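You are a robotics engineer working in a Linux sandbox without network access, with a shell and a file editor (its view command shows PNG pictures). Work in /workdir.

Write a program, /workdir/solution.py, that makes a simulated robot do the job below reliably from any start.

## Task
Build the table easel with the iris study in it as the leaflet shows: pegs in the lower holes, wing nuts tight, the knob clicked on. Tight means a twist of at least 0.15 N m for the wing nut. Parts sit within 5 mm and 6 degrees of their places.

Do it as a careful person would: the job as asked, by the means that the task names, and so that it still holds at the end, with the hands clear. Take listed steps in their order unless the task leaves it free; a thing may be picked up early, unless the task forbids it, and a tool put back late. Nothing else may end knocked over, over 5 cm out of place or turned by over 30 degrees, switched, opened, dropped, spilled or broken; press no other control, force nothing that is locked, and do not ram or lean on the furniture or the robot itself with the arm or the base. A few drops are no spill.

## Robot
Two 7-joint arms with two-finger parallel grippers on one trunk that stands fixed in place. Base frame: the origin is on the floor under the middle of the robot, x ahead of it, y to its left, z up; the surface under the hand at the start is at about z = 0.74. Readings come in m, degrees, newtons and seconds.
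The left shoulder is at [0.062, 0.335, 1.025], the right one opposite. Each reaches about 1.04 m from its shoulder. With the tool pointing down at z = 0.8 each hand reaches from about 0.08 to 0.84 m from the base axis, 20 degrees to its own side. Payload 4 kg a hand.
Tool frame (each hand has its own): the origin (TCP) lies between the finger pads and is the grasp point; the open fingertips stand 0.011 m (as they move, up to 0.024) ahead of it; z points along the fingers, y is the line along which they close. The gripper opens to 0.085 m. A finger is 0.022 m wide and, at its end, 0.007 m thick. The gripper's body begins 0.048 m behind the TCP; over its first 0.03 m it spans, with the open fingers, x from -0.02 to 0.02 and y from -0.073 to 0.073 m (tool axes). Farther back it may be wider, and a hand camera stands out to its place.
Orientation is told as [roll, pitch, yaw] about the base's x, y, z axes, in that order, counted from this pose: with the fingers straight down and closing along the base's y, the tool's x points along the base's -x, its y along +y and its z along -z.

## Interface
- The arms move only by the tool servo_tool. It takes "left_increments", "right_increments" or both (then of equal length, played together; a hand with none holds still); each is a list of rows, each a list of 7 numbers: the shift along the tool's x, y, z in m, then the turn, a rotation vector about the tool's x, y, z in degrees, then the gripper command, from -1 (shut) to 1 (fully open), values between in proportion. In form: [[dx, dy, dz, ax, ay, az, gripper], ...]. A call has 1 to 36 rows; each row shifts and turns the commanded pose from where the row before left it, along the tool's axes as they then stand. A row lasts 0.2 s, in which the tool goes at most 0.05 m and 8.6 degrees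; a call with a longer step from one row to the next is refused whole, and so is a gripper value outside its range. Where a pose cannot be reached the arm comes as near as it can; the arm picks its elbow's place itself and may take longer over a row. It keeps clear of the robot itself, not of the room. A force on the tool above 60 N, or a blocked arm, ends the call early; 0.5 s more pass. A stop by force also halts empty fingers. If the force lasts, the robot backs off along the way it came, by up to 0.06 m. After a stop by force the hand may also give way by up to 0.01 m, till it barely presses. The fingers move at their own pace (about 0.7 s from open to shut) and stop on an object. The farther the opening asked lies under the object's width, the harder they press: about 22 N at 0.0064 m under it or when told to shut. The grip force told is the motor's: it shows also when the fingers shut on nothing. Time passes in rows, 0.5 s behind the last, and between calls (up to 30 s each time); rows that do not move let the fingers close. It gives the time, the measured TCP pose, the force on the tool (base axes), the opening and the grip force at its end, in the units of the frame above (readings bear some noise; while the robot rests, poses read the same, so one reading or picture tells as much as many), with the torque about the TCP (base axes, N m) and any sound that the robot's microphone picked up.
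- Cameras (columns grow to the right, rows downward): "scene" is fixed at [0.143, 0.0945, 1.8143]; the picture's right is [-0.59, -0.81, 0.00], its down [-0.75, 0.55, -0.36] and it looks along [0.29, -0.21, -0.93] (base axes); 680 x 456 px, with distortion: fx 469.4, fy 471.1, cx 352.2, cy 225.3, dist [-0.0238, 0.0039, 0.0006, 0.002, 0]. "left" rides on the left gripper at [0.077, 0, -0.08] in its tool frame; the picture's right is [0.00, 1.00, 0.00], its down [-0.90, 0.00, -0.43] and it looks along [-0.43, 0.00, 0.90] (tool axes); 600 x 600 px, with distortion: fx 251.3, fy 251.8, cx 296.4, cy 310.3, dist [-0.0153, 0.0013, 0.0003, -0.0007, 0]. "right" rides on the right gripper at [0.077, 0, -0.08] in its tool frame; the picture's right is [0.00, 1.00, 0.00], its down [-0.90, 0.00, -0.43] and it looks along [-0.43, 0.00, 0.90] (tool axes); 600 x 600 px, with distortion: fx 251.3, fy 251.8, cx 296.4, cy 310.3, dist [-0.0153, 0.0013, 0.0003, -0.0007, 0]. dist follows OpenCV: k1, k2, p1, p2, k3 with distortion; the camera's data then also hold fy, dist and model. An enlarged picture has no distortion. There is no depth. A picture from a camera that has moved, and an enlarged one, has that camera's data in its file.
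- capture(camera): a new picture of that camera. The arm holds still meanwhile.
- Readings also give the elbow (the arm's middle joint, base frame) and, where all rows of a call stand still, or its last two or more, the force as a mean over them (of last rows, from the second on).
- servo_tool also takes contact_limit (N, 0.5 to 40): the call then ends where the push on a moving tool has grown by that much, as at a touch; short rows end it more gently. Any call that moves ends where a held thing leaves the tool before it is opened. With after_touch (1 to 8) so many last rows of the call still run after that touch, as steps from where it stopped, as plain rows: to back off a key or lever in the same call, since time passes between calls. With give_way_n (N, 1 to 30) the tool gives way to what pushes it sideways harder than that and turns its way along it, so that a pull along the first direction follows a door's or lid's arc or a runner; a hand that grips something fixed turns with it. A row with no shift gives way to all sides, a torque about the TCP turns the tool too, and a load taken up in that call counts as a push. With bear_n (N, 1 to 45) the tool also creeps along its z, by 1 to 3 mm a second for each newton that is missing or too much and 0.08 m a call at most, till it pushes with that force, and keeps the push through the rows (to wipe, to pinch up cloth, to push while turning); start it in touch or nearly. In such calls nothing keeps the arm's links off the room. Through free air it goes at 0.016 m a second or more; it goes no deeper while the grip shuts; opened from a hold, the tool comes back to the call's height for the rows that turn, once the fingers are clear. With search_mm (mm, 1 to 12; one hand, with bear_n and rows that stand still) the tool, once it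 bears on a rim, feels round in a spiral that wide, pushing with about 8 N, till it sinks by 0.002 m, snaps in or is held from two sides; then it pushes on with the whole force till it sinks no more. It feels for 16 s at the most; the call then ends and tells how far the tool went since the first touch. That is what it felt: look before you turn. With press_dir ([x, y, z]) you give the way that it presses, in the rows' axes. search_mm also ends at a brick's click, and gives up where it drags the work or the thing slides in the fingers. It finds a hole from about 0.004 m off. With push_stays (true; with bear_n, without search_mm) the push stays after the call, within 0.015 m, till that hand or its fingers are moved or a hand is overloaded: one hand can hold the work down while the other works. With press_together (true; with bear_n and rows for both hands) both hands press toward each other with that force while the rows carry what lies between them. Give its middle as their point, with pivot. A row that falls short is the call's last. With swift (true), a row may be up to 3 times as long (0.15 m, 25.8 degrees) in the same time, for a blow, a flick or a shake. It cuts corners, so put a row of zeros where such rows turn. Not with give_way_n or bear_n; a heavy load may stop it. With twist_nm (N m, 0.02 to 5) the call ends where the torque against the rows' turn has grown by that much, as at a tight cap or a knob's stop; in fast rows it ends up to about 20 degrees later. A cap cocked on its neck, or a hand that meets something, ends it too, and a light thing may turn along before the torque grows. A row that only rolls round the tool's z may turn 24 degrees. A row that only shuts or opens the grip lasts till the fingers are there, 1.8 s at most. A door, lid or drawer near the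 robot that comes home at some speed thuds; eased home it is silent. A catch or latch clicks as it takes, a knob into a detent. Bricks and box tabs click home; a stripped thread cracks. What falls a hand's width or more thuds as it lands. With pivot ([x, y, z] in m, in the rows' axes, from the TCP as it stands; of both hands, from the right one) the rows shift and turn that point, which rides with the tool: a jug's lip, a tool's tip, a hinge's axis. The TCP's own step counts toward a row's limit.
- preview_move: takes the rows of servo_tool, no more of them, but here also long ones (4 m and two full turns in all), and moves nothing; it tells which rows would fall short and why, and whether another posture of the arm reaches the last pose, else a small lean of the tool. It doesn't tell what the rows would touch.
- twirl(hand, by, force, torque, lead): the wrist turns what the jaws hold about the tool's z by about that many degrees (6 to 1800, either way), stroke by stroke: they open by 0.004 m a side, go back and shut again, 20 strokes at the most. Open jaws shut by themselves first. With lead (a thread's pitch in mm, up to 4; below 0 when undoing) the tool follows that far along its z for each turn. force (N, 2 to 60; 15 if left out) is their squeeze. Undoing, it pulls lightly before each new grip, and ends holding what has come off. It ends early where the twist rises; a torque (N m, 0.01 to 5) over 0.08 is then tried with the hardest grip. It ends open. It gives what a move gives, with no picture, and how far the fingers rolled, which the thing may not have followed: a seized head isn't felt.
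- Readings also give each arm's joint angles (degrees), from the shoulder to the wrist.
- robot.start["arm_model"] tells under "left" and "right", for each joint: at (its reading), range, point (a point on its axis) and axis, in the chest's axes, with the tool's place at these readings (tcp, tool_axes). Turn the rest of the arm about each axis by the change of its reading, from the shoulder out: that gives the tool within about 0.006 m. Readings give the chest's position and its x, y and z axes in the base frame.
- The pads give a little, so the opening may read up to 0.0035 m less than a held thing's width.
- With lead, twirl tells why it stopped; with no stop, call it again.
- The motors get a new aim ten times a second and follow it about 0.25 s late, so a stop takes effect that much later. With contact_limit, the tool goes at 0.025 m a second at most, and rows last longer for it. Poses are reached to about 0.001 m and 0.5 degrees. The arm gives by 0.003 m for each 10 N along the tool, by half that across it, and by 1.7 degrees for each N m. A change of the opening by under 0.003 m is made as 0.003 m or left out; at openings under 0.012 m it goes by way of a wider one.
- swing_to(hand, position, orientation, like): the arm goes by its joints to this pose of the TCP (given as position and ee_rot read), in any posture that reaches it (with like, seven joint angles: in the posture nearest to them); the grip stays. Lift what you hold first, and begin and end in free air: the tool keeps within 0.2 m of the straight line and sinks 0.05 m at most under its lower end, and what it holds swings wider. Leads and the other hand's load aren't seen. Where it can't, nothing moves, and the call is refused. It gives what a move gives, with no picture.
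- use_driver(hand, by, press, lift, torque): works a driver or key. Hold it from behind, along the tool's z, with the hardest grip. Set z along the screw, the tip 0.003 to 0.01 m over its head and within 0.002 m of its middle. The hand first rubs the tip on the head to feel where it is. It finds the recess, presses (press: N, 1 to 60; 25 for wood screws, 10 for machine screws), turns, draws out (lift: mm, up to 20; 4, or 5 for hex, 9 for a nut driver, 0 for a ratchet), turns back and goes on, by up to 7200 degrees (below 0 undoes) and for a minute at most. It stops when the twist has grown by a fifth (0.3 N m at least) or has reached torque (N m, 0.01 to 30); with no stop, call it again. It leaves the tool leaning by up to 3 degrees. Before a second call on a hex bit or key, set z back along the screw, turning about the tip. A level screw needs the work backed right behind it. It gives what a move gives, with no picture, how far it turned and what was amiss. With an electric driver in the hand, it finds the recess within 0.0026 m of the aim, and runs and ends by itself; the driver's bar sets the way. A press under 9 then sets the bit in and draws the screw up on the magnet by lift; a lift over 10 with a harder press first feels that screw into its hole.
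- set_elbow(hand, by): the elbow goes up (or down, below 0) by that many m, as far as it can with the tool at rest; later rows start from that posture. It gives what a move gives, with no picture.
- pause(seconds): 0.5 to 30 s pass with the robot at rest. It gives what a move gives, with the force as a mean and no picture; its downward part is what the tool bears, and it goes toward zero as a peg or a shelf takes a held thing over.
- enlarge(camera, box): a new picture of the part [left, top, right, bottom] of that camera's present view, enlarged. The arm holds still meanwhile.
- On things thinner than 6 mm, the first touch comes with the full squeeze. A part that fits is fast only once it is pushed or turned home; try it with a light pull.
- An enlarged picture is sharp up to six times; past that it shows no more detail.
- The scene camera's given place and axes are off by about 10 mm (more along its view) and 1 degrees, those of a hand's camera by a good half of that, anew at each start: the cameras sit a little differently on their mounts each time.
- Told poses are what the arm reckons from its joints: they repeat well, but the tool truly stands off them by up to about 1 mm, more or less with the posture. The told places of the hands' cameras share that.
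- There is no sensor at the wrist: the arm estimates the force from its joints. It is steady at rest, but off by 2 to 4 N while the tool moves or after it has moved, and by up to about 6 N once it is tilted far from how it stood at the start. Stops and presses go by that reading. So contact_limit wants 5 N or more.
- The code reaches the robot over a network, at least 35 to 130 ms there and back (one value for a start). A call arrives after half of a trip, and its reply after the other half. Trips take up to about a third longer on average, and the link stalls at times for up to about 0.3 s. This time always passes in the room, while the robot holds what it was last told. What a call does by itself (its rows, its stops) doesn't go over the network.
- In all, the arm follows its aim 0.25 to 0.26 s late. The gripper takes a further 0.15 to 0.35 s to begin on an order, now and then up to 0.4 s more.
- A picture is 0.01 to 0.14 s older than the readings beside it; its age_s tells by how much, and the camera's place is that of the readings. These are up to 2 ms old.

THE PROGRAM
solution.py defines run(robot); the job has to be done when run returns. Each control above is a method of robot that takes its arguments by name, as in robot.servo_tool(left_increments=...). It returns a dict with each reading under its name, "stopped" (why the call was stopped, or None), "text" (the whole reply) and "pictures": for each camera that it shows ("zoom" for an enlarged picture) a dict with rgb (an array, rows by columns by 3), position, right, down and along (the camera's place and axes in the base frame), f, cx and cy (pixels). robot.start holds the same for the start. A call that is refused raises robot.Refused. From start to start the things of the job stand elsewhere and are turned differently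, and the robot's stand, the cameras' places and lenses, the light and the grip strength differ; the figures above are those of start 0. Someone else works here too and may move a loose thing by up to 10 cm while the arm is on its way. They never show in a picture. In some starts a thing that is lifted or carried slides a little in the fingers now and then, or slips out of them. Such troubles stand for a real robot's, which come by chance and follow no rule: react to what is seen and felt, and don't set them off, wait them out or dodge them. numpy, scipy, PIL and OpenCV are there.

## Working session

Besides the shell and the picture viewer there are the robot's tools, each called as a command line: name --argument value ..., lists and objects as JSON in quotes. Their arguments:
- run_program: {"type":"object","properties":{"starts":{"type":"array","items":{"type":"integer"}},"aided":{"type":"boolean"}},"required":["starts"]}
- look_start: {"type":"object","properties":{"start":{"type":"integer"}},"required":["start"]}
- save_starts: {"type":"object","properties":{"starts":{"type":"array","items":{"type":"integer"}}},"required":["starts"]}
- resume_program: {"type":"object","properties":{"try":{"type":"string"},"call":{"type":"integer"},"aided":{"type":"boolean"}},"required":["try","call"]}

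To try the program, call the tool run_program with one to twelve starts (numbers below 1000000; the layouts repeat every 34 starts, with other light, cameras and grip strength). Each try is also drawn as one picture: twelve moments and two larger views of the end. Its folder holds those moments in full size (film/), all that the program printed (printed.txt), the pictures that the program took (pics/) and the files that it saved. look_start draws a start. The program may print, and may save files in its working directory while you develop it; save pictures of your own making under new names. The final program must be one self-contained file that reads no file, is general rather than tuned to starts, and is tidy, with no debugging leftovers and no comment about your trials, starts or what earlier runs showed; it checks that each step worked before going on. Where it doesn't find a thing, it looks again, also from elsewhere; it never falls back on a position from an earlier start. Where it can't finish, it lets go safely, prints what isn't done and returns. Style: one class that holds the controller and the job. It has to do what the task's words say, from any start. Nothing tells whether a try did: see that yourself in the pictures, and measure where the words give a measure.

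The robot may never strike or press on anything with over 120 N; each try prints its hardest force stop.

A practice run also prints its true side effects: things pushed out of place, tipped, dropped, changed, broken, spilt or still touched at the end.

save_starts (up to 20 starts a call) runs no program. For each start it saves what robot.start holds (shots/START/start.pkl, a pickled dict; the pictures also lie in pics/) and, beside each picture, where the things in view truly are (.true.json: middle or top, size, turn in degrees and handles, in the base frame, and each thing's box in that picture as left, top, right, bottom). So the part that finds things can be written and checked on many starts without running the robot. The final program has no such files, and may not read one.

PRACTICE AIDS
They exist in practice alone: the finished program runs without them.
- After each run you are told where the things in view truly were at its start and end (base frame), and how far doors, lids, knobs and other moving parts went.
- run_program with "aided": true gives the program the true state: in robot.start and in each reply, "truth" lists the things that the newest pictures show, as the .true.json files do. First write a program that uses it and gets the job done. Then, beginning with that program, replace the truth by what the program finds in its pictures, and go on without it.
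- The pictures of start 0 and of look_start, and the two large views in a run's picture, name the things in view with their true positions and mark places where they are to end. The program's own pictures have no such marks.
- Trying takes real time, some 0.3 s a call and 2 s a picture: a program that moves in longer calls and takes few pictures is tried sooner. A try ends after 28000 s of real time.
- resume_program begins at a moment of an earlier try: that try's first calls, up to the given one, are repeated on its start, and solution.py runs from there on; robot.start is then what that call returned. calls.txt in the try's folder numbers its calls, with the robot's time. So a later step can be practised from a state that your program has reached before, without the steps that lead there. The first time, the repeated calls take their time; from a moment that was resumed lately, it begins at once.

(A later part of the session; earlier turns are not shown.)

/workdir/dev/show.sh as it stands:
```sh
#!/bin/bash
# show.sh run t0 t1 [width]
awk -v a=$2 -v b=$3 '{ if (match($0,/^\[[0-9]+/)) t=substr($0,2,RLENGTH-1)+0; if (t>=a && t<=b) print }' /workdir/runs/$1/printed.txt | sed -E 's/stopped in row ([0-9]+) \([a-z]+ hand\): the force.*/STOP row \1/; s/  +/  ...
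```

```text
[2040 #1120]     TRUE ledge peg [67.9 -9.5 70.3 -0.2 89. ]
[2040 #1120]     TRUE picture ledge [ -1.  -10.4  84.3  -0.2   0. ]
[2040 #1121]   detect right 0.72 [] cpu 0.75
[2048 #1123]     swing 2 right [   2.   54.  -33.  140. -146.   64.  -63.] -> [-39.  33. -57. 115. -67.  76.  26.] off [ 1. -1.  2.  0. -1.  1.  1.] 
[2053 #1124]     swing 2 right [-38.  33. -55. 115. -67.  77.  27.] -> [-80.  13. -80.  90.  13.  88. 115.] off [ 1. -0.  1. -0. -0.  0.  0.] 
[2053 #1125]   detect scene 0.72 [('clamp', [0.621, -0.1, 0.749]), ('knob', [0.291, 0.081, 0.748])] cpu 3.36
[2063 #1129]   detect right 0.72 [] cpu 0.42
[2063 #1129]   detect right 0.66 [] cpu 0.92
[2068 #1131]   detect scene 0.66 [] cpu 1.5
[2068 #1132]   detect scene 0.66 [] cpu 1.14
[2068 #1133]   detect scene 0.66 [] cpu 1.38
[2068 #1134]   detect scene 0.66 [] cpu 1.22
[2068 #1135]   detect scene 0.66 [] cpu 1.5
[2068 #1136]   detect scene 0.66 [] cpu 1.19
[2068 #1137]   detect scene 0.66 [] cpu 1.5
[2068 #1138]   detect scene 0.66 [] cpu 1.28
[2086 #1139]     swing 3 right [-80.  13. -78.  90.  12.  87. 116.] -> [30. 30.  0. 84.  0. 67.  0.] off [-1.  0. -2. -0.  1.  0. -1.] 
[2086 #1140]   detect right 0.66 [] cpu 1.31
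[2090 #1142]   detect right 0.66 [] cpu 0.9
[2098 #1143]     swing 3 right [13. 42.  6. 60. -5. 78. -8.] -> [-80.  13. -80.  90.  13.  88. 115.] off [ 1. -1.  2. -0. -1. -0.  1.] 
[2101 #1145]   detect left 0.66 [] cpu 0.39
[2103 #1147]   detect left 0.66 [] cpu 0.31
[2108 #1148]     swing 3 left [ 15.  61. -34.  36.  31.  68.  26.] -> [34. 10.  0. 73. -0. 97. 86.] off [-3.  0. -3. -0.  1. -0. -1.] 
[2110 #1150]   detect left 0.66 [] cpu 0.97
[2116 #1151]     swing 3 left [ 33.  16.  -2. 106.   1.  59.  85.] -> [-80.  13. -80.  90.  13.  88. 115.] off [-1. -1.  0.  0. -1. -0.  1.] 
[2119 #1153]   detect right 0.66 [] cpu 0.24
[2125 #1156]   detect left 0.66 [] cpu 0.58
[2131 #1159]   detect right 0.66 [] cpu 0.32
[2131 #1159]   LOSE clamp advance
[2131 #1159]   LOSE knob advance
With 13 parts in place: the study is not to be found.
Not done: study, clamp, knob.
[2135 #1160] END cpu 376.97 wall 2802.8 MB 370

start 72: the program ran to its end; ended at 1273 s after 734 calls; force stops 0; side effects: none; picture: runs/048_start72/film.png
truly, at the start (base frame, m): weighted easel sole middle [0.577, -0.008, 0.754], turned -48.0 degrees; easel foot middle [0.502, 0.127, 0.766], turned -49.0 degrees; easel upright middle [0.473, 0.171, 0.749], turned -45.0 degrees; ledge peg middle [0.552, -0.088, 0.747], turned -64.0 degrees; easel foot middle [0.726, -0.104, 0.766], turned -40.0 degrees; easel upright middle [0.824, -0.112, 0.749], turned -44.0 degrees; ledge peg middle [0.503, -0.164, 0.747], turned -44.0 degrees; picture ledge middle [0.894, -0.225, 0.748], turned 143.0 degrees; top rail middle [0.746, -0.32, 0.746], turned 133.0 degrees; easel mast middle [0.434, 0.185, 0.752], turned -138.0 degrees; iris study middle [0.606, 0.097, 0.819], turned -65.0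 degrees; picture clamp middle [0.464, -0.121, 0.749], turned -37.0 degrees; brush trough middle [0.39, 0.223, 0.748], turned 50.0 degrees; wing nut middle [0.73, 0.007, 0.746], turned 79.0 degrees; wing nut middle [0.435, 0.032, 0.746], turned -147.0 degrees; mast knob middle [0.58, 0.259, 0.748], turned -154.0 degrees
truly, at the end (base frame, m): weighted easel sole middle [0.636, -0.149, 0.754], turned -60.0 degrees; easel foot middle [0.598, -0.091, 0.766], turned -61.0 degrees; easel upright middle [0.602, -0.088, 0.852], turned -62.0 degrees; ledge peg middle [0.592, -0.093, 0.81], turned -62.0 degrees; easel foot middle [0.667, -0.212, 0.766], turned -61.0 degrees; easel upright middle [0.671, -0.209, 0.852], turned -62.0 degrees; picture ledge middle [0.627, -0.154, 0.824], turned -60.0 degrees; top rail middle [0.638, -0.149, 0.936], turned 120.0 degrees; easel mast middle [0.637, -0.149, 0.877], turned -60.0 degrees; iris study middle [0.621, -0.162, 0.895], turned -60.0 degrees; picture clamp middle [0.628, -0.154, 0.972], turned -60.0 degrees; brush trough middle [0.579, -0.18, 0.768], turned -60.0 degrees; wing nut middle [0.671, -0.209, 0.951], turned 89.0 degrees; wing nut middle [0.602, -0.088, 0.951], turned -103.0 degrees; mast knob middle [0.639, -0.148, 1.004], turned 109.0 degrees
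   OFF ['advance', 'advance', 'click_on', 'run_through'] 7.54 0.54 F [-1.   0.6 13.6] [ 17.4  43.9   0.6  43.   -0.5  92.5 103. ] time: 1224.3
[1226 #716]     OFF ['advance', 'advance', 'click_on', 'run_through'] 3.59 0.24 F [ 0.3  0.2 -1.2] [ 17.4  44.8   0.5  37.   -0.4  98.2 102.9] time: 1225.6
[1227 #718]   easel 603 0.83 [-0.01  0.03 -0.18  0.89]
[1227 #718]   above knob [54.    0.81] 256.47 [-0.7  -0.32 -0.43 84.64] true [-1.59 -0.02  0.05]
[1227 #718] PUSHER 8 ('right', 0.036, 4.0, '(0.634,-0.231,0.831) tilt 75 dir 30 camup -0.0') cpu 0.29
[1234 #719]     TRUE ledge peg [-69.7 -13.5  69.5   2.2  86. ]
[1234 #719]     TRUE ledge peg [ 69.6 -13.7  69.5   2.2  86. ]
[1234 #719]     TRUE picture ledge [  0.3 -12.   84.5   0.2   1. ]
[1234 #719]     swing 2 right [ 17.  45.   0.  37.  -0.  98. 103.] -> [-30.  39. -43.  82. -75.  57.  11.] off [ 0. -0.  1.  0. -1.  0.  0.] 
[1240 #720]     swing 2 right [-30.  39. -42.  82. -75.  58.  11.] -> [ -78.   34.  -87.  126. -149.   16.  -82.] off [-0. -0.  0.  0.  1.  0. -1.] 
[1242 #722]   easel 1006 0.69 [ 0.35 -0.37 -0.14  0.66]
[1248 #724]     TRUE ledge peg [ 69.4 -11.1  70.6   0.2  89. ]
[1250 #725]     TRUE ledge peg [ 69.4 -11.1  69.6   0.2  89. ]
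[1250 #726]   easel 995 0.73 [-0.25 -0.11  0.4   1.21]
[1250 #726]   pushed; easel moved [ 0.12 -0.3   0.26] 0.11
[1250 #726]     TRUE ledge peg [-69.8 -12.9  69.3   2.1  86. ]
[1250 #726]     TRUE ledge peg [ 69.6 -11.2  69.2   0.1  89. ]
[1250 #726]     TRUE picture ledge [  0.2 -11.6  84.2   0.1   1. ]
[1250 #726] PUSHER 8 ('right', 0.036, 3.9, '(0.559,-0.105,0.832) tilt 75 dir 45 camup 0.0') cpu 0.3
[1253 #727]     TRUE ledge peg [-69.8 -12.9  69.3   2.1  86. ]
[1253 #727]     TRUE ledge peg [ 69.6 -11.2  69.2   0.1  89. ]
[1253 #727]     TRUE picture ledge [  0.2 -11.6  84.2   0.1   1. ]
[1253 #728]   easel 629 0.67 [ 1.07  0.27 -0.39 -4.81]
[1258 #730]     TRUE ledge peg [-71.2 -12.2  69.7  -0.6  88. ]
[1258 #730]     TRUE ledge peg [ 68.6 -11.1  70.6   0.4  89. ]
[1260 #731]     TRUE ledge peg [-71.2 -12.2  70.7  -1.6  89. ]
[1260 #731]     TRUE ledge peg [ 68.6 -11.1  69.6   0.4  89. ]
[1260 #732]   easel 654 0.76 [-0.26  0.67 -0.26 -3.1 ]
[1260 #732]   pushed; easel moved [ 0.74  1.63 -0.65] 0.45
[1260 #732]     TRUE ledge peg [-70.9 -13.2  70.9  -1.4  89. ]
[1260 #732]     TRUE ledge peg [ 68.9 -11.7  69.9   0.6  89. ]
[1260 #732]     TRUE picture ledge [ -0.5 -12.7  84.9   0.6   1. ]
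The easel is built.
[1273 #734] END cpu 151.34 wall 1832.28 MB 369

start 73: the program ran to its end; ended at 1323 s after 716 calls; force stops 0; side effects: none; picture: runs/048_start73/film.png
truly, at the start (base frame, m): weighted easel sole middle [0.643, -0.028, 0.754], turned -45.0 degrees; easel foot middle [0.493, 0.057, 0.766], turned -43.0 degrees; easel upright middle [0.508, 0.136, 0.749], turned -45.0 degrees; ledge peg middle [0.434, -0.096, 0.747], turned -16.0 degrees; easel foot middle [0.787, 0.013, 0.766], turned 77.0 degrees; easel upright middle [0.79, -0.162, 0.749], turned -44.0 degrees; ledge peg middle [0.509, -0.134, 0.747], turned -46.0 degrees; picture ledge middle [0.997, -0.3, 0.748], turned 150.0 degrees; top rail middle [0.768, -0.35, 0.746], turned -13.0 degrees; easel mast middle [0.497, 0.188, 0.752], turned -139.0 degrees; iris study middle [0.692, 0.164, 0.819], turned -27.0 degrees; picture clamp middle [0.594, -0.095, 0.749], turned -100.0 degrees; brush trough middle [0.375, 0.138, 0.748], turned -132.0 degrees; wing nut middle [0.535, -0.043, 0.746], turned 8.0 degrees; wing nut middle [0.701, -0.185, 0.746], turned 133.0 degrees; mast knob middle [0.388, -0.004, 0.748], turned -155.0 degrees
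truly, at the end (base frame, m): weighted easel sole middle [0.652, -0.119, 0.754], turned -75.0 degrees; easel foot middle [0.629, -0.054, 0.766], turned -75.0 degrees; easel upright middle [0.634, -0.052, 0.852], turned -76.0 degrees; ledge peg middle [0.623, -0.055, 0.809], turned -72.0 degrees; easel foot middle [0.666, -0.188, 0.766], turned -75.0 degrees; easel upright middle [0.671, -0.187, 0.852], turned -77.0 degrees; ledge peg middle [0.661, -0.189, 0.81], turned -76.0 degrees; picture ledge middle [0.642, -0.122, 0.824], turned -75.0 degrees; top rail middle [0.652, -0.12, 0.936], turned -74.0 degrees; easel mast middle [0.653, -0.12, 0.877], turned -74.0 degrees; iris study middle [0.633, -0.126, 0.896], turned -74.0 degrees; picture clamp middle [0.642, -0.123, 0.973], turned -74.0 degrees; brush trough middle [0.588, -0.137, 0.768], turned 106.0 degrees; wing nut middle [0.634, -0.052, 0.951], turned 69.0 degrees; wing nut middle [0.671, -0.187, 0.951], turned 42.0 degrees; mast knob middle [0.653, -0.12, 1.004], turned -157.0 degrees
    OFF ['advance', 'advance', 'click_on', 'run_through'] 9.43 0.87 F [ 1.7 -1.4 11. ] [ 16.9  48.5  -9.   34.4   6.9  96.6 127.9] time: 1277.8
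[1279 #698]     OFF ['advance', 'advance', 'click_on', 'run_through'] 10.85 0.94 F [ 1.8 -1.7 13.6] [ 16.9  48.5  -9.   34.4   6.9  96.5 127.8] time: 1279.0
[1280 #699]     call servo_tool ['advance', 'click_on', 'run_through'] F [ 2.  -1.1 14.4] None ['heard: snap'] []
[1280 #699]     OFF ['advance', 'advance', 'click_on', 'run_through'] 11.35 0.94 F [ 2.  -1.1 14.4] [ 16.8  48.4  -9.   34.8   6.8  96.3 127.8] time: 1280.2
[1283 #702]   easel 793 0.81 [-0.24 -0.06  0.21  0.56]
[1283 #702]   above knob [52.    0.87] 257.61 [-0.79 -0.23 -0.01 26.22] true [ 0.61 -0.13 -2.12]
[1283 #702] PUSHER 8 ('left', 0.036, 4.4, '(0.627,-0.206,0.832) tilt 75 dir 1 camup 0.0') cpu 0.27
[1290 #703]     TRUE ledge peg [-70.5 -11.9  68.4   3.4  86. ]
[1290 #703]     TRUE ledge peg [ 69.8 -11.6  68.6   2.4  86. ]
[1290 #703]     TRUE picture ledge [  0.4 -10.9  83.5   0.4   1. ]
[1290 #703]     swing 3 right [ 18.  51.  -9.  24.   7. 105. 128.] -> [-80.  13. -80.  90.  13.  88. 115.] off [ 0. -0.  1.  0. -1. -0.  1.] 
[1297 #705]   easel 1106 0.75 [ 0.1   0.63 -1.3   5.07]
[1300 #706]     TRUE ledge peg [-70.6 -12.2  69.7   3.1  86. ]
[1300 #706]     TRUE ledge peg [ 69.6 -12.6  69.9   2.1  86. ]
[1300 #706]     TRUE picture ledge [  0.2 -11.6  84.8   0.1   1. ]
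[1302 #707]     TRUE ledge peg [ 69.2 -10.4  70.9   0.1  89. ]
[1304 #709]   easel 1094 0.79 [-0.05 -0.18  0.12  0.02]
[1304 #709]   pushed; easel moved [ 0.09  0.81 -1.18] 0.29
[1304 #709]     TRUE ledge peg [-70.6 -12.   69.5   3.1  86. ]
[1304 #709]     TRUE ledge peg [ 69.3 -10.2  70.8  -1.9  89. ]
[1304 #709]     TRUE picture ledge [  0.3 -11.4  84.7   0.1   1. ]
[1304 #709] PUSHER 8 ('left', 0.036, 3.8, '(0.590,-0.064,0.831) tilt 75 dir 16 camup 0.0') cpu 0.28
[1308 #710]     TRUE ledge peg [-70.6 -12.   69.5   3.1  86. ]
[1308 #710]     TRUE ledge peg [ 69.3 -10.2  70.8  -1.9  89. ]
[1308 #710]     TRUE picture ledge [  0.3 -11.4  84.7   0.1   1. ]
[1308 #711]   easel 895 0.69 [ 0.5   0.23 -0.25 -2.36]
[1316 #715]   easel 907 0.83 [-0.16 -0.18 -0.19 -4.09]
[1316 #715]   pushed; easel moved [ 0.28  0.67 -0.44] 0.37
[1316 #715]     TRUE ledge peg [-70.3 -10.7  70.    2.5  88. ]
[1316 #715]     TRUE ledge peg [ 69.  -10.   71.2  -1.5  89. ]
[1316 #715]     TRUE picture ledge [ -0.7 -10.4  85.1  -0.5   1. ]
The easel is built.
[1323 #716] END cpu 156.04 wall 1856.17 MB 360

start 74: the program ran to its end; ended at 1606 s after 911 calls; force stops 0; side effects: none; picture: runs/048_start74/film.png
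truly, at the start (base frame, m): weighted easel sole middle [0.62, -0.07, 0.754], turned -46.0 degrees; easel foot middle [0.653, -0.013, 0.766], turned 45.0 degrees; easel upright middle [0.491, 0.032, 0.749], turned -40.0 degrees; ledge peg middle [0.58, -0.143, 0.747], turned -78.0 degrees; easel foot middle [0.714, -0.199, 0.766], turned -40.0 degrees; easel upright middle [0.845, -0.199, 0.749], turned -19.0 degrees; ledge peg middle [0.594, -0.285, 0.747], turned -9.0 degrees; picture ledge middle [0.969, -0.282, 0.748], turned -161.0 degrees; top rail middle [0.741, -0.365, 0.746], turned 3.0 degrees; easel mast middle [0.452, 0.088, 0.752], turned -138.0 degrees; iris study middle [0.708, 0.058, 0.819], turned -14.0 degrees; picture clamp middle [0.482, -0.062, 0.749], turned 135.0 degrees; brush trough middle [0.432, 0.133, 0.748], turned 46.0 degrees; wing nut middle [0.85, -0.071, 0.746], turned -169.0 degrees; wing nut middle [0.797, -0.097, 0.746], turned 89.0 degrees; mast knob middle [0.519, -0.253, 0.748], turned -20.0 degrees
truly, at the end (base frame, m): weighted easel sole middle [0.63, -0.063, 0.754], turned -53.0 degrees; easel foot middle [0.585, -0.01, 0.766], turned -54.0 degrees; easel upright middle [0.589, -0.007, 0.852], turned -55.0 degrees; ledge peg middle [0.58, -0.013, 0.809], turned -53.0 degrees; easel foot middle [0.668, -0.122, 0.766], turned -54.0 degrees; easel upright middle [0.672, -0.119, 0.852], turned -56.0 degrees; ledge peg middle [0.661, -0.126, 0.809], turned -50.0 degrees; picture ledge middle [0.622, -0.069, 0.824], turned -53.0 degrees; top rail middle [0.631, -0.062, 0.936], turned -53.0 degrees; easel mast middle [0.631, -0.062, 0.877], turned -53.0 degrees; iris study middle [0.615, -0.075, 0.895], turned -53.0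 degrees; picture clamp middle [0.622, -0.069, 0.972], turned -53.0 degrees; brush trough middle [0.577, -0.101, 0.768], turned -53.0 degrees; wing nut middle [0.672, -0.119, 0.951], turned 69.0 degrees; wing nut middle [0.589, -0.007, 0.951], turned -95.0 degrees; mast knob middle [0.632, -0.062, 1.004], turned 13.0 degrees
] time: 1558.3
[1560 #891]     OFF ['advance', 'advance', 'click_on', 'run_through'] 9.81 0.42 F [ 0.4  0.7 11.8] [ 37.7  51.6  48.4  34.9 -36.9 101.8 -86.7] time: 1559.6
[1561 #892]     OFF ['advance', 'advance', 'click_on', 'run_through'] 10.9 0.52 F [-0.1  1.  12.9] [ 37.7  51.5  48.3  35.  -36.9 101.7 -86.6] time: 1560.8
[1562 #893]     call servo_tool ['advance', 'click_on', 'run_through'] F [-0.2  0.6 15.3] None ['heard: snap'] []
[1562 #893]     OFF ['advance', 'advance', 'click_on', 'run_through'] 11.81 0.52 F [-0.2  0.6 15.3] [ 37.8  51.5  48.3  35.2 -36.9 101.5 -86.6] time: 1562.0
[1566 #896]   easel 647 0.83 [ 0.03  0.37 -0.01  0.98]
[1566 #896]   above knob [56.    0.84] 258.13 [ 0.27  0.04  1.23 38.86] true [ 0.41  1.4  -2.38]
[1566 #896] PUSHER 8 ('right', 0.036, 3.6, '(0.636,-0.146,0.832) tilt 75 dir 36 camup -0.0') cpu 0.33
[1570 #897]     TRUE ledge peg [-70.  -12.8  68.8  -0.4  85. ]
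[1570 #897]     TRUE ledge peg [ 69.4 -12.6  68.7   4.6  85. ]
[1570 #897]     TRUE picture ledge [ -0.2 -10.9  83.8   0.6   1. ]
[1576 #898]     swing 3 right [ 38.  44.  48.  32. -34. 111. -88.] -> [ -26.   41.  -27.  135. -142.   59.  -81.] off [ 1.  0.  1.  0.  0.  1. -0.] 
[1578 #900]   easel 1017 0.73 [ 0.29 -0.54 -0.61  2.16]
[1585 #904]   easel 1008 0.76 [-0.12  0.2   0.24 -0.39]
[1585 #904]   pushed; easel moved [ 0.18 -0.24 -0.37] 0.1
[1585 #904]     TRUE ledge peg [-70.2 -12.4  69.2  -0.5  85. ]
[1585 #904]     TRUE ledge peg [ 68.4 -11.8  69.1   3.5  86. ]
[1585 #904]     TRUE picture ledge [ -0.4 -10.5  84.1   0.5   1. ]
[1585 #904] PUSHER 8 ('right', 0.036, 3.6, '(0.547,-0.031,0.832) tilt 75 dir 52 camup -0.0') cpu 0.34
[1589 #905]     TRUE ledge peg [-70.2 -12.4  69.2  -0.5  85. ]
[1589 #905]     TRUE ledge peg [ 68.4 -11.8  69.1   3.5  86. ]
[1589 #905]     TRUE picture ledge [ -0.4 -10.5  84.1   0.5   1. ]
[1589 #906]   easel 640 0.67 [ 0.92  0.48 -0.84  1.03]
[1597 #909]     TRUE ledge peg [-71.5 -10.   70.    0.4  88. ]
[1597 #910]   easel 650 0.76 [ 0.92  1.1  -0.5  -5.97]
[1597 #910]   pushed; easel moved [ 1.79  2.17 -1.34] 0.28
[1597 #910]     TRUE ledge peg [-72.4 -11.7  70.5   0.7  88. ]
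[1597 #910]     TRUE ledge peg [ 66.6 -13.3  70.4   3.7  86. ]
[1597 #910]     TRUE picture ledge [ -2.4 -11.   85.5   0.7   1. ]
[1606 #911]     swing 3 right [ -10.   68.  -22.  138. -139.   77.  -58.] -> [  38.   16.  100.   93.  -15.   90. -128.] off [-0.  1.  1.  0. -1.  0.  1.] 
The easel is built.
[1606 #911] END cpu 177.43 wall 2162.01 MB 362

start 75: the program ran to its end; ended at 1195 s after 734 calls; force stops 0; side effects: none; picture: runs/048_start75/film.png
truly, at the start (base frame, m): weighted easel sole middle [0.635, -0.052, 0.754], turned -50.0 degrees; easel foot middle [0.301, -0.025, 0.766], turned 16.0 degrees; easel upright middle [0.571, 0.155, 0.749], turned -57.0 degrees; ledge peg middle [0.43, -0.142, 0.747], turned -13.0 degrees; easel foot middle [0.738, -0.151, 0.766], turned -48.0 degrees; easel upright middle [0.809, -0.194, 0.749], turned -63.0 degrees; ledge peg middle [0.616, -0.271, 0.747], turned -40.0 degrees; picture ledge middle [0.925, -0.298, 0.748], turned -80.0 degrees; top rail middle [0.73, -0.361, 0.746], turned 131.0 degrees; easel mast middle [0.456, 0.147, 0.752], turned -133.0 degrees; iris study middle [0.724, 0.046, 0.819], turned -41.0 degrees; picture clamp middle [0.472, -0.203, 0.749], turned 45.0 degrees; brush trough middle [0.422, 0.192, 0.748], turned 43.0 degrees; wing nut middle [0.363, -0.132, 0.746], turned -74.0 degrees; wing nut middle [0.613, -0.139, 0.746], turned -84.0 degrees; mast knob middle [0.544, -0.131, 0.748], turned 123.0 degrees
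truly, at the end (base frame, m): weighted easel sole middle [0.461, -0.025, 0.754], turned -31.0 degrees; easel foot middle [0.398, 0.007, 0.766], turned -32.0 degrees; easel upright middle [0.401, 0.011, 0.852], turned 147.0 degrees; ledge peg middle [0.515, -0.069, 0.809], turned -31.0 degrees; easel foot middle [0.518, -0.065, 0.766], turned -31.0 degrees; easel upright middle [0.521, -0.06, 0.852], turned 148.0 degrees; ledge peg middle [0.395, 0.002, 0.809], turned -30.0 degrees; picture ledge middle [0.455, -0.034, 0.824], turned -31.0 degrees; top rail middle [0.461, -0.025, 0.936], turned 150.0 degrees; easel mast middle [0.461, -0.025, 0.877], turned -30.0 degrees; iris study middle [0.448, -0.041, 0.895], turned -31.0 degrees; picture clamp middle [0.455, -0.034, 0.972], turned -30.0 degrees; brush trough middle [0.427, -0.081, 0.768], turned -31.0 degrees; wing nut middle [0.521, -0.061, 0.951], turned 178.0 degrees; wing nut middle [0.401, 0.011, 0.951], turned -179.0 degrees; mast knob middle [0.462, -0.024, 1.004], turned 137.0 degrees
dvance', 'advance', 'click_on', 'run_through'] 9.31 0.74 F [-1.2  1.2 13.4] [ 34.3  27.1  -5.2  72.9   2.7  79.5 -69.6] time: 1152.1
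[1153 #715]     call servo_tool ['advance', 'click_on', 'run_through'] F [-1.3  1.5 16.2] None ['heard: snap'] []
[1153 #715]     OFF ['advance', 'advance', 'click_on', 'run_through'] 10.1 0.79 F [-1.3  1.5 16.2] [ 34.3  27.2  -5.2  72.8   2.7  79.3 -69.5] time: 1153.2
[1156 #718]   easel 602 0.77 [0.19 0.14 0.38 4.02]
[1156 #718]   above knob [63.    0.75] 257.68 [ 0.46  0.16 -0.88  7.15] true [ 0.51  0.52 -2.76]
[1156 #718] PUSHER 8 ('right', 0.036, 3.9, '(0.497,-0.098,0.833) tilt 75 dir 59 camup -0.0') cpu 0.3
[1159 #719]     TRUE ledge peg [ 70.6 -11.1  67.8   2.7  86. ]
[1159 #719]     TRUE ledge peg [-69.2 -12.6  68.    3.7  85. ]
[1159 #719]     TRUE picture ledge [  0.7 -10.7  82.9  -0.3   1. ]
[1165 #720]     swing 3 right [ 35.  27.  -5.  57.   2.  96. -69.] -> [ -43.   24.  -34.  136.  -97.   57. -112.] off [ 1. -0.  2. -0.  0.  1. -1.] 
[1167 #722]   easel 1032 0.68 [-0.68  0.71 -1.25 -3.17]
[1170 #723]     TRUE ledge peg [ 71.3 -11.6  69.1   2.9  86. ]
[1170 #723]     TRUE ledge peg [-68.5 -13.5  69.3   3.9  85. ]
[1170 #723]     TRUE picture ledge [  1.4 -11.4  84.2  -0.1   1. ]
[1172 #724]     TRUE ledge peg [ 70.8 -10.7  70.1   0.9  89. ]
[1174 #725]     TRUE ledge peg [ 71.3 -11.6  69.1   0.9  89. ]
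[1174 #726]   easel 1030 0.71 [ 0.18  0.13 -0.12  0.44]
[1174 #726]   pushed; easel moved [-0.52  0.67 -1.37] 0.16
[1174 #726]     TRUE ledge peg [ 71.1 -11.7  69.2   0.8  89. ]
[1174 #726]     TRUE ledge peg [-68.6 -13.6  69.4   3.8  85. ]
[1174 #726]     TRUE picture ledge [  1.2 -11.6  84.3  -0.2   1. ]
[1174 #726] PUSHER 8 None cpu 0.29
[1174 #726] PUSHER 6 ('right', 0.085, 4.3, '(0.375,-0.012,0.852) tilt 75 dir 104 camup -0.0') cpu 0.32
[1178 #727]     TRUE ledge peg [ 71.1 -11.7  69.2   0.8  89. ]
[1178 #727]     TRUE ledge peg [-68.6 -13.6  69.4   3.8  85. ]
[1178 #727]     TRUE picture ledge [  1.2 -11.6  84.3  -0.2   1. ]
[1178 #728]   easel 491 0.75 [-0.08 -1.32  0.15  2.43]
[1183 #730]     TRUE ledge peg [-68.8  -9.9  69.2   0.7  87. ]
[1185 #732]   easel 481 0.74 [ 0.1   1.05 -0.54 -0.19]
[1185 #732]   pushed; easel moved [ 0.03 -0.42 -0.38] 0.13
[1185 #732]     TRUE ledge peg [ 70.6 -10.8  69.6  -0.3  89. ]
[1185 #732]     TRUE ledge peg [-68.8 -11.   69.8   0.7  88. ]
[1185 #732]     TRUE picture ledge [  1.1 -11.3  84.7  -0.3   1. ]
The easel is built.
[1195 #734] END cpu 199.26 wall 1943.89 MB 357
```

```bash
cd /workdir; grep -c . runs/048_start*/printed.txt; grep "^With" runs/048_start*/printed.txt | cut -c10-150 | uniq -c; dev/show.sh 048_start64 0 200 200 | grep -v "swing\|detect" | head -60
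```

```text
runs/048_start64/printed.txt:185
runs/048_start65/printed.txt:606
runs/048_start66/printed.txt:640
runs/048_start67/printed.txt:676
runs/048_start68/printed.txt:481
runs/048_start69/printed.txt:648
runs/048_start70/printed.txt:787
runs/048_start71/printed.txt:945
runs/048_start72/printed.txt:551
runs/048_start73/printed.txt:542
runs/048_start74/printed.txt:688
runs/048_start75/printed.txt:595
      1 start64/printed.txt:With 0 parts in place: the foot slipped out of the fingers.
      1 start64/printed.txt:With 0 parts in place: the sole is not where it was.
      3 start64/printed.txt:With 0 parts in place: the sole is not to be found.
      1 start65/printed.txt:With 5 parts in place: the peg does not go into its seat.
      1 start66/printed.txt:With 0 parts in place: the knob is not where it was.
      1 start66/printed.txt:With 0 parts in place: the trough is not where it was.
      1 start66/printed.txt:With 12 parts in place: swing_to was refused: it found no way there; nothing moved.
      1 start67/printed.txt:With 1 parts in place: the foot is not where it was.
      2 start67/printed.txt:With 5 parts in place: the peg does not go into its seat.
      1 start68/printed.txt:With 1 parts in place: the foot is not where it was.
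      1 start68/printed.txt:With 11 parts in place: the nut has tipped in the fingers.
      1 start68/printed.txt:With 11 parts in place: the nut is not where it was.
      1 start68/printed.txt:With 11 parts in place: the nut did not come between the fingers.
      1 start68/printed.txt:With 11 parts in place: the nut has tipped in the fingers.
      1 start68/printed.txt:With 11 parts in place: the nut slipped out of the fingers.
      3 start68/printed.txt:With 11 parts in place: there is no way to bring the nut to its seat.
      1 start68/printed.txt:With 11 parts in place: the nut is not to be found.
      3 start68/printed.txt:With 11 parts in place: there is no way to bring the nut to its seat.
      1 start68/printed.txt:With 11 parts in place: the nut is not to be found.
      1 start69/printed.txt:With 5 parts in place: the peg does not go into its seat.
      1 start69/printed.txt:With 8 parts in place: the ledge did not come between the fingers.
      1 start69/printed.txt:With 10 parts in place: the nut did not come between the fingers.
      2 start69/printed.txt:With 12 parts in place: the mast slipped out of the fingers.
      1 start70/printed.txt:With 5 parts in place: the peg does not go into its seat.
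      2 start70/printed.txt:With 11 parts in place: the nut did not come between the fingers.
      1 start70/printed.txt:With 15 parts in place: the knob does not go into its seat.
      1 start71/printed.txt:With 10 parts in place: the nut sits askew in the fingers.
      1 start71/printed.txt:With 12 parts in place: the mast does not go through the sole.
      1 start71/printed.txt:With 12 parts in place: the peg is not home.
      1 start71/printed.txt:With 12 parts in place: the mast did not come between the fingers.
      1 start71/printed.txt:With 12 parts in place: the mast slipped out of the fingers.
      1 start71/printed.txt:With 14 parts in place: the study is not seen in its seat.
      3 start71/printed.txt:With 13 parts in place: the study is not to be found.
      1 start72/printed.txt:With 4 parts in place: swing_to was refused: it found no way there; nothing moved.
      1 start72/printed.txt:With 11 parts in place: the nut has tipped in the fingers.
      1 start72/printed.txt:With 11 parts in place: the nut is not where it was.
      1 start74/printed.txt:With 5 parts in place: the peg does not go into its seat.
      1 start74/printed.txt:With 10 parts in place: the nut did not come between the fingers.
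      1 start74/printed.txt:With 11 parts in place: the nut did not come between the fingers.
      1 start75/printed.txt:With 2 parts in place: the foot is not where it was.
[36 #20] calibrate 4200 0.92 0.88
[36 #20] LOSE sole sight_in
[36 #20] LOSE foot sight_in
[36 #20] LOSE upright sight_in
[36 #20] LOSE peg sight_in
[36 #20] LOSE peg sight_in
[36 #20] LOSE nut sight_in
[36 #20] LOSE nut sight_in
[36 #20] LOSE mast sight_in
[36 #20] LOSE clamp sight_in
[36 #20] calibrate 6872 0.91 0.88
[36 #20] survey done; missing [] mounts [-5.48 2.07 -6.96 0.34 -0.61 0.26] [-5.62 0.49 4.16 -0.43 0.01 -0.12]
[36 #20] site [0.59 0.13] -150.0 done 0 cpu 15.11
[36 #20] PLAN 0 foot right stage 1.96 w 72 (0.561,0.167,0.781) tilt 45 dir 123 camup 0.7 | (0.813,0.078,0.781) tilt 45 dir 60 camup 0.7 cpu 1.82
[72 #22] look foot mark 0.78 True share 0.89 scores [60, 14, 1, 3] up [0. 0. 1.] moved [0.63 -0.15] 0.2 true [-0.23 -0.63 0. ]
[81 #28] ['bring', 'travel', 'run_through'] F [1.9 -2. 1.4] stopped in row 5 (right hand): the held thing left the tool; the comma [] []
[83 #29] LOSE foot feel_load
With 0 parts in place: the foot slipped out of the fingers.
[88 #31] OFF ['outlooks', 'park', 'travel', 'run_through'] 3.28 0.45 F [0.6 0.3 -0.5] [-17.8 2.7 -2. 91.3 -0.3 86.1 130.8]
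[100 #36] OFF ['look_around', 'bring', 'travel', 'run_through'] 4.06 0.32 F [0.9 -2.4 1.4] [23.1 56.7 -14. 39.1 1.7 67.9 120.4]
[140 #64] PLAN 0 ledge right stage 6.26 w 41 (0.878,-0.138,0.776) tilt 30 dir 35 camup 0.5 | (0.848,-0.292,0.776) tilt 30 dir 30 camup 0.5 cpu 0.51
[143 #66] look ledge mark 0.8 True share 0.87 scores [103, 16, 17, 54] up [0. 0. 1.] moved [-0.42 -0.68] 0.06 true [0.73 0.11 0. ]
[152 #73] hold True 252 0.89 slid [0.02 -0.53 0.19] [0.08 -0.21 0.16] true [0.23 0.23 0.33]
[158 #78] look ledge mark 0.93 True share 0.92 scores [112, 16, 19, 65] up [0. 0. 1.] moved [-0.41 -0.4 ] 0.05 true [0.18 -0.47 0. ]
[158 #78] PLAN 0 nut left stage 2.45 w 34 (0.594,0.057,0.764) tilt 0 dir -142 camup -0.0 | (0.513,-0.001,0.764) tilt 58 dir 10 camup 0.8 cpu 0.15
[166 #81] look nut mark 0.95 True share 0.92 scores [55, 9] up [0. 1. -0.] moved [-0.78 -0.48] 0.07 true [1.39 0.39 -0.5 ]
[179 #89] hold True 217 0.79 slid [0.06 -0.29 0.07] [0. 0.31 0.15] true [0.93 -0.17 0.71]
[185 #94] look nut mark 0.83 True share 0.88 scores [41, 0, 0, 6, -2, 0] up [0. 0. 1.] moved [-0.89 -0.47] 0.68 true [1.41 -0.43 0.1 ]
[185 #94] PLAN 0 sole left seat 0.9 w 50 (0.700,0.088,0.763) tilt 0 dir -62 camup -0.0 | (0.588,0.127,0.763) tilt 0 dir -150 camup -0.0 cpu 0.1
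[193 #98] look sole mark 0.74 True share 0.91 scores [120, 46] up [0. 0. 1.] moved [-0.81 -1.02] 0.1 true [0.76 0.6 0. ]
```

```bash
cd /workdir; sed -n 170,660p src/s_handle.py | head -300
```

```text
    def measure(self, move, unrest=0.15, shove=0.0):
        """Measures the held part and the easel together, adding to what the last pictures told.

        Meanwhile the parts may have used that share of their play, and the easel may have been shoved so far.
        """
        hand, part = move.hand, move.part
        points = apply(self.tool(hand) @ hand.hold, corners(part.sort.form.bounds))
        tall = np.ptp(points[:, 2]) > 0.1
        view = self.picture(hand, np.vstack([self.entries(move.step), points[:0] if tall else points]))
        part.pose, views = view.tool @ hand.hold, [view, *self.side_views(move)]
        if shove:
            lever = np.sign(move.step.seat[0, 3]) * 0.185
            starts = [turn('z', np.degrees(way / lever)) for way in np.linspace(shove, 0, 3, endpoint=False)]
            self.refit([view], self.built(), self.site @ shift(-0.62 * lever), (1, 1, 0, 0, 0, 0.4), starts, 0.002)
        if move.watch:
            for each, eye in self.adjust(views, self.easel_groups(), 0.005).eyes:
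                each.pose = eye
            self.fit_hold(hand, views)
        groups = [([part], view.tool, (1.5, 0.4, 1.5, 0.4, 2, 0.4))] + self.easel_groups()
        if self.cover is not None:
            groups = [(members, pivot, np.multiply(spread, unrest if k else 0.4))
                      for k, (members, pivot, spread) in enumerate(groups)]
        result = self.adjust(views, groups, 0.003, self.cover)
        count, share = result.seen[id(part)]
        if count > (60 if tall else 25) and share < (0.45 if part.sort.small else 0.68) and not move.watch:
            if not self.fit_hold(hand, views):
                raise Trouble(f'the {part.name} sits askew in the fingers')
            result = self.adjust(views, groups, 0.003, self.cover)
        self.accept(result)
        self.cover, hand.hold = result.cover, inverse(view.tool) @ part.pose
        return result

    def post_watch(self, move):
        """Brings the other hand to where its camera shows how the held part leans in the fingers; None if it can't."""
        hand, watch, point = move.hand, self.other(move.hand), apply(self.site, move.step.mates[0][1])
        seated = self.before_seat(move, (0, 0, 0))
        path = track(hand.arm, self.joints(hand), straight(hand.aim, seated) + straight(seated, moved(seated, move.exit)))
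        if path is None:
            return None
        swept = np.concatenate([self.arm_boxes(hand, joints) for joints in path])
        fixed = np.concatenate([self.obstacles(), swept])

        def drawback(tools):
            eyes = (tools @ watch.camera)[:, :3, 3]
            facing = np.abs(unit(eyes - point) @ hand.aim[:3, 1])
            lines = np.array([[shift(*dot) for dot in np.linspace(point, eye, 8)] for eye in eyes])
            dots = placed(np.zeros((1, 3, 2)), lines).reshape(len(eyes), -1, 5, 3)
            seen = clearance(dots, self.arm_boxes(hand)) > 0.015
            return np.where(seen & (facing > 0.45), 8 * (1 - facing), np.inf)

        spots = [self.viewpoint([watch], point, far, (40, 55, 70, 85), fixed, drawback) for far in (0.22, 0.29, 0.37)]
        for spot in sorted(filter(None, spots), key=lambda spot: spot.cost):
            try:
                self.travel(watch, spot.pose, spot.joints)
            except Trouble as trouble:
                print(f'A look is left out: {trouble}.')
                continue
            self.set_jaws(watch, WIDE_OPEN)
            if clearance(self.arm_boxes(watch)[None], swept)[0] > 0.01:
                return watch
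        self.park(watch)
        return None

    def across(self, step):
        """The two directions across a part's way into its seat, and the direction out of it."""
        out = self.site[:3, :3] @ unit(step.leads[0])
        return np.array([self.site[:3, 0], np.cross(out, self.site[:3, 0])]), out

    def insight(self, move, tool):
        """For each part that takes the held one, how much a picture from this pose would tell of its place."""
        hand, step = move.hand, move.step
        view = Record(**{**vars(hand.lens), 'pose': tool @ hand.camera @ hand.mount,
                         'blockers': [(hand_boxes(hand.width)[:9], tool, 0.0),
                                      (move.part.sort.form.solids, tool @ hand.hold, -0.001)]})
        tables = []
        for number, point in step.mates:
            mate = self.parts[number]
            others = [(part.sort.form.solids, part.pose, -0.0004) for part in self.built() if part is not mate]
            samples = edge_samples(view, mate.sort.form, mate.pose, others, 3)
            points = apply(mate.pose, samples.points)
            near = np.linalg.norm(points - apply(self.site, point), axis=1) < 0.045
            rows = np.array([((project(view, points + MM * side) - samples.uv) * samples.normal).sum(1)[near]
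                             for side in self.across(step)[0]])
            tables.append(rows @ rows.T)
        return np.array(tables)

    def peek(self, move):
        """Where the held part hides the places it has to enter, looks at them from beside."""
        hand, step = move.hand, move.step
        known = self.insight(move, hand.aim)

        def doubt(tables):
            return (1 / (1 + np.linalg.eigvalsh(tables))).sum()

        if np.linalg.eigvalsh(known).min() > 6:
            return
        outer = self.before_seat(move, step.leads[-1])
        self.run_through(hand, straight(hand.aim, outer, 0.015))
        fixed = np.concatenate([self.obstacles(move.part), self.arm_boxes(self.other(hand))])
        choices = []
        for x, y in itertools.product((-0.14, -0.07, 0, 0.07, 0.14), (-0.06, 0, 0.06)):
            pose = moved(outer, self.site[:3, :3] @ (x, y, 0))
            way = straight(outer, pose, 0.01)
            path = track(hand.arm, self.joints(hand), way[3::4] + way[-1:])
            boxes = np.concatenate([placed(hand_boxes(hand.width), way), placed(move.part.sort.form.hull, way @ hand.hold)], 1)
            if path is not None and path[:, 3].min() > 15 and clearance(boxes, fixed).min() > 0.01:
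                choices.append((pose, self.insight(move, pose)))
        for _ in range(2):
            pose, tables = min(choices, key=lambda choice: doubt(known + choice[1]), default=(outer, 0))
            if np.linalg.eigvalsh(known).min() > 6 or doubt(known + tables) > 0.7 * doubt(known):
                break
            self.run_through(hand, straight(hand.aim, outer, 0.03) + straight(outer, pose, 0.03))
            hand.escape, known = [outer], known + tables
            self.measure(move)
        self.run_through(hand, straight(hand.aim, self.before_seat(move, step.leads[-1]), 0.03))

    def approach(self, move):
        """Brings the held part before its seat, and measures both."""
        hand, step = move.hand, move.step
        lead = self.site[:3, :3] @ step.leads[-1]
        self.travel(hand, moved(move.goal @ move.tool, lead), move.place)
        self.level()
        view = self.check_hold(hand, self.entries(step))
        if view is None:
            raise Trouble(f'the {move.part.name} sits askew in the fingers')
        self.find_easel(view, self.site[:3, 3])
        self.level()
        way = [self.before_seat(move, offset) for offset in (*step.leads[::-1], (0, 0, 0))]
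        if (clearance(placed(hand_boxes(hand.width), way), self.obstacles(move.part)).min() < -0.002
                or track(hand.arm, self.joints(hand), straight(hand.aim, way[1]) + straight(*way[1:])) is None):
            raise Trouble(f'the {move.part.name} cannot be seated as it sits in the fingers')
        hand.escape = [way[0]]
        self.run_through(hand, straight(hand.aim, way[0], 0.01))
        move.watch = self.post_watch(move) if step.name == 'mast' else None
        if not move.watch:
            self.run_through(hand, straight(way[0], way[1], 0.01))
        self.measure(move)
        if not move.watch:
            self.peek(move)
        self.run_through(hand, straight(hand.aim, self.before_seat(move, step.leads[0]), 0.01))

    def off_entries(self, move):
        """How far the held part is from its seat, at each of the places where it enters."""
        entries = apply(self.target(move.step), [point for _, point in move.step.mates])
        return entries - apply(self.before_seat(move, (0, 0, 0)) @ inverse(self.tool(move.hand)), entries)

    def off_seat(self, move):
        """How far the held part is from its seat, where it has the longest way to go."""
        return max(self.off_entries(move), key=self.across(move.step)[1].dot)

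    def drive(self, move, offset):
        """Pushes the held part gently along its way, so far off its middle; returns where it caught, if it did.

        A peg that catches shoves the light easel along unfelt. So it goes in by stages, with a look after each.
        """
        hand, peg, out = move.hand, move.step.name == 'peg', self.across(move.step)[1]
        for stage in (0.012, 0.006, -0.0005) if peg else (-0.002,):
            self.push(hand, moved(self.before_seat(move, (0, 0, 0)), offset + stage * out))
            off = self.off_seat(move)
            if off @ out < max(stage, 0) + move.step.slack:
                self.measure(move, 0.7, 0.006 * peg)
                if self.off_seat(move) @ out < max(stage, 0) + move.step.slack + 0.001 * (not peg):
                    continue
                off += out * ((self.off_seat(move) - off) @ out)
            back = np.linalg.norm(move.step.leads[0]) - self.off_seat(move) @ out if peg else 0.005
            self.run_through(hand, straight(hand.aim, moved(hand.aim, back * out), 0.005))
            self.measure(move, 0.7, -0.006 * peg)
            return off
        return None

    def first_belief(self, move):
        """For each of the OFFSETS, how likely it is that the seat lies so far off where it was measured."""
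        eye = (move.hand.aim @ move.hand.camera)[:3, 3]
        sight = self.across(move.step)[0] @ unit(apply(self.site, move.step.mates[0][1]) - eye)
        doubt = 0.00087 ** 2 * (np.eye(2) + 2 * np.outer(sight, sight))
        return (1 + (OFFSETS @ np.linalg.inv(doubt) * OFFSETS).sum(2)) ** -2.5

    @staticmethod
    def best_offset(belief):
        chance = ndimage.gaussian_filter(ndimage.uniform_filter(belief, 11), 2.5)
        return OFFSETS.reshape(-1, 2)[chance.argmax()]

    @staticmethod
    def would_fit(place):
        """For each of the OFFSETS of the seat and both directions, whether a part at this place would fit in."""
        return 1 / (1 + np.exp((np.abs(OFFSETS - place) - 0.0005) / 0.0001))

    def slanted(self, move, end, offset, heights):
        """The tool's pose with the ledge's two holes so high over the uprights' tops, and that of one end at an offset."""
        step = move.step
        holes = [apply(self.parts[number].pose @ inverse(LEAFLET[number].seat), point) + height * MM * UP
                 for (number, point), height in zip(step.mates, heights)]
        holes[end] += offset
        along = unit(holes[1] - holes[0])
        side = unit(np.cross(UP, along))
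        ledge = frame(np.column_stack([along, side, np.cross(along, side)]), holes[end] - along * step.mates[end][1][0])
        return ledge @ inverse(move.hand.hold)

    def thread(self, move):
        """Brings the ledge over the uprights one end after the other, for they may stand too far apart or too close."""
        hand, step, sides = move.hand, move.step, self.across(move.step)[0]
        beliefs, end = [self.first_belief(move) for _ in step.mates], 0
        hand.escape = [self.before_seat(move, lead) for lead in step.leads]
        for _ in range(16):
            offset = self.best_offset(beliefs[end])
            ready, goal = (self.slanted(move, end, offset @ sides, heights) for heights in LEDGE_SLANTS[end:end + 2])
            stirs = (0, 1, 0, 1, 0) if end else (5, 2, -1, 5, 2, -1, 3)
            self.run_through(hand, [moved(ready, more * MM * UP) for more in stirs])
            self.push(hand, goal)
            place = offset + sides @ (self.tool(hand) - goal)[:3, 3]
            self.measure(move, 0.7)
            over = self.off_entries(move)[:, 2] > step.mates[0][1][2] - step.seat[2, 3] - 0.002
            if not over.any():
                self.push(hand, self.slanted(move, 0, np.zeros(3), (-18, -18)))
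                return
            if over.argmax() == end:
                beliefs[end] *= (1 - 0.8 * self.would_fit(place).prod(2)) * (1 - 0.35 * self.would_fit(offset).prod(2))
                self.run_through(hand, [self.slanted(move, end, offset @ sides, LEDGE_SLANTS[end])] * 2)
            end = over.argmax()
        raise Trouble('the ledge does not go over the uprights')

    def lined_up(self, move, mouth, height):
        """The tool's pose with the mast's end so high over a slot's mouth, and the mast in line with the rail's slot."""
        rail = self.parts[RAIL].pose
        up = unit(rail[:3, 3] - mouth) if mouth[2] < rail[2, 3] else UP
        side = unit(np.cross(up, rail[:3, 0]))
        mast = frame(np.column_stack([np.cross(side, up), side, up]), mouth + height * up)
        return mast @ move.turn @ inverse(move.hand.hold)

    def sink(self, move):
        """Lowers the mast through the slots of the rail, the ledge and the sole, one after the other."""
        hand, sides = move.hand, self.across(move.step)[0]
        hand.escape = [self.before_seat(move, lead) for lead in move.step.leads]
        for number, depth in ((RAIL, 0.008), (LEDGE, 0.008), (0, 0.021)):
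            part, belief = self.parts[number], self.first_belief(move)

            def mouth(offset=(0, 0)):
                return apply(part.pose, (0, 0, part.sort.form.bounds[2, 1])) + offset @ sides

            if number != RAIL:
                self.push(hand, self.lined_up(move, mouth(), 0.008))
            self.measure(move, 0.7)
            for _ in range(10):
                offset = self.best_offset(belief)
                self.run_through(hand, [self.lined_up(move, mouth(offset), height * MM) for height in (8, 8, 5, 3)])
                self.push(hand, self.lined_up(move, mouth(offset), -depth))
                place = move.part.pose[:3, 3] - mouth()
                self.measure(move, 0.7)
                if move.part.pose[2, 3] < mouth()[2] - depth + 0.004:
                    break
                belief *= (1 - 0.8 * self.would_fit(sides @ place).prod(2)) * (1 - 0.35 * self.would_fit(offset).prod(2))
                self.run_through(hand, [moved(hand.aim, 0.005 * UP)])
                self.measure(move, 0.7)
            else:
                raise Trouble(f'the mast does not go through the {part.name}')

    def insert(self, move):
        """Brings the held part into its seat; where it catches, tries the likeliest place beside."""
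        hand, step = move.hand, move.step
        sides, out = self.across(step)
        belief = self.first_belief(move)
        self.measure(move)
        if step.name == 'ledge':
            self.thread(move)
        for attempt in range(5 if step.name == 'peg' else 9):
            offset = self.best_offset(belief)
            aim = moved(self.before_seat(move, (0, 0, 0)), offset @ sides + out * (self.off_seat(move) @ out))
            hand.escape = [self.before_seat(move, lead) for lead in step.leads]
            for stirs in [(5, 5, 2, -1), (5, 5, 2, -1), (3, 3)][bool(attempt):] if step.name != 'ledge' else ():
                self.run_through(hand, [moved(aim, out * more * MM) for more in stirs])
            caught = self.drive(move, offset @ sides)
            if caught is None:
                return
            for fits, weight in ((self.would_fit(sides @ caught), 0.8), (self.would_fit(offset), 0.35)):
                if step.name != 'foot':
                    belief *= 1 - weight * fits.prod(2)
                elif caught @ out > NOTCH_CATCH:
                    belief *= 1 - weight * fits[..., 0]
                else:
                    belief *= 1 - weight * (1 - fits[..., 0] * (1 - fits[..., 1]))
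        raise Trouble(f'the {move.part.name} does not go into its seat')

    def enter(self, part):
        """Counts a part as built in."""
        number = self.number(part)
        self.parts[number], self.parts[self.done] = self.parts[self.done], part
        seat = self.site @ LEAFLET[self.done].seat
        if part.name != 'nut':
            part.pose = min(part.pose @ part.sort.alike, key=lambda pose: apart(pose, seat)[1])
        if part.name not in ('nut', 'peg'):
            part.pose = moved(part.pose, (seat[2, 3] - part.pose[2, 3]) * UP)
        self.done += 1
        if self.done in PEG_CHECKS:
            for peg in self.parts[PEGS]:
                peg.fast = False

    def strike_off(self, part):
        """Takes the part that was last built in for lost."""
        self.lose(part)
```

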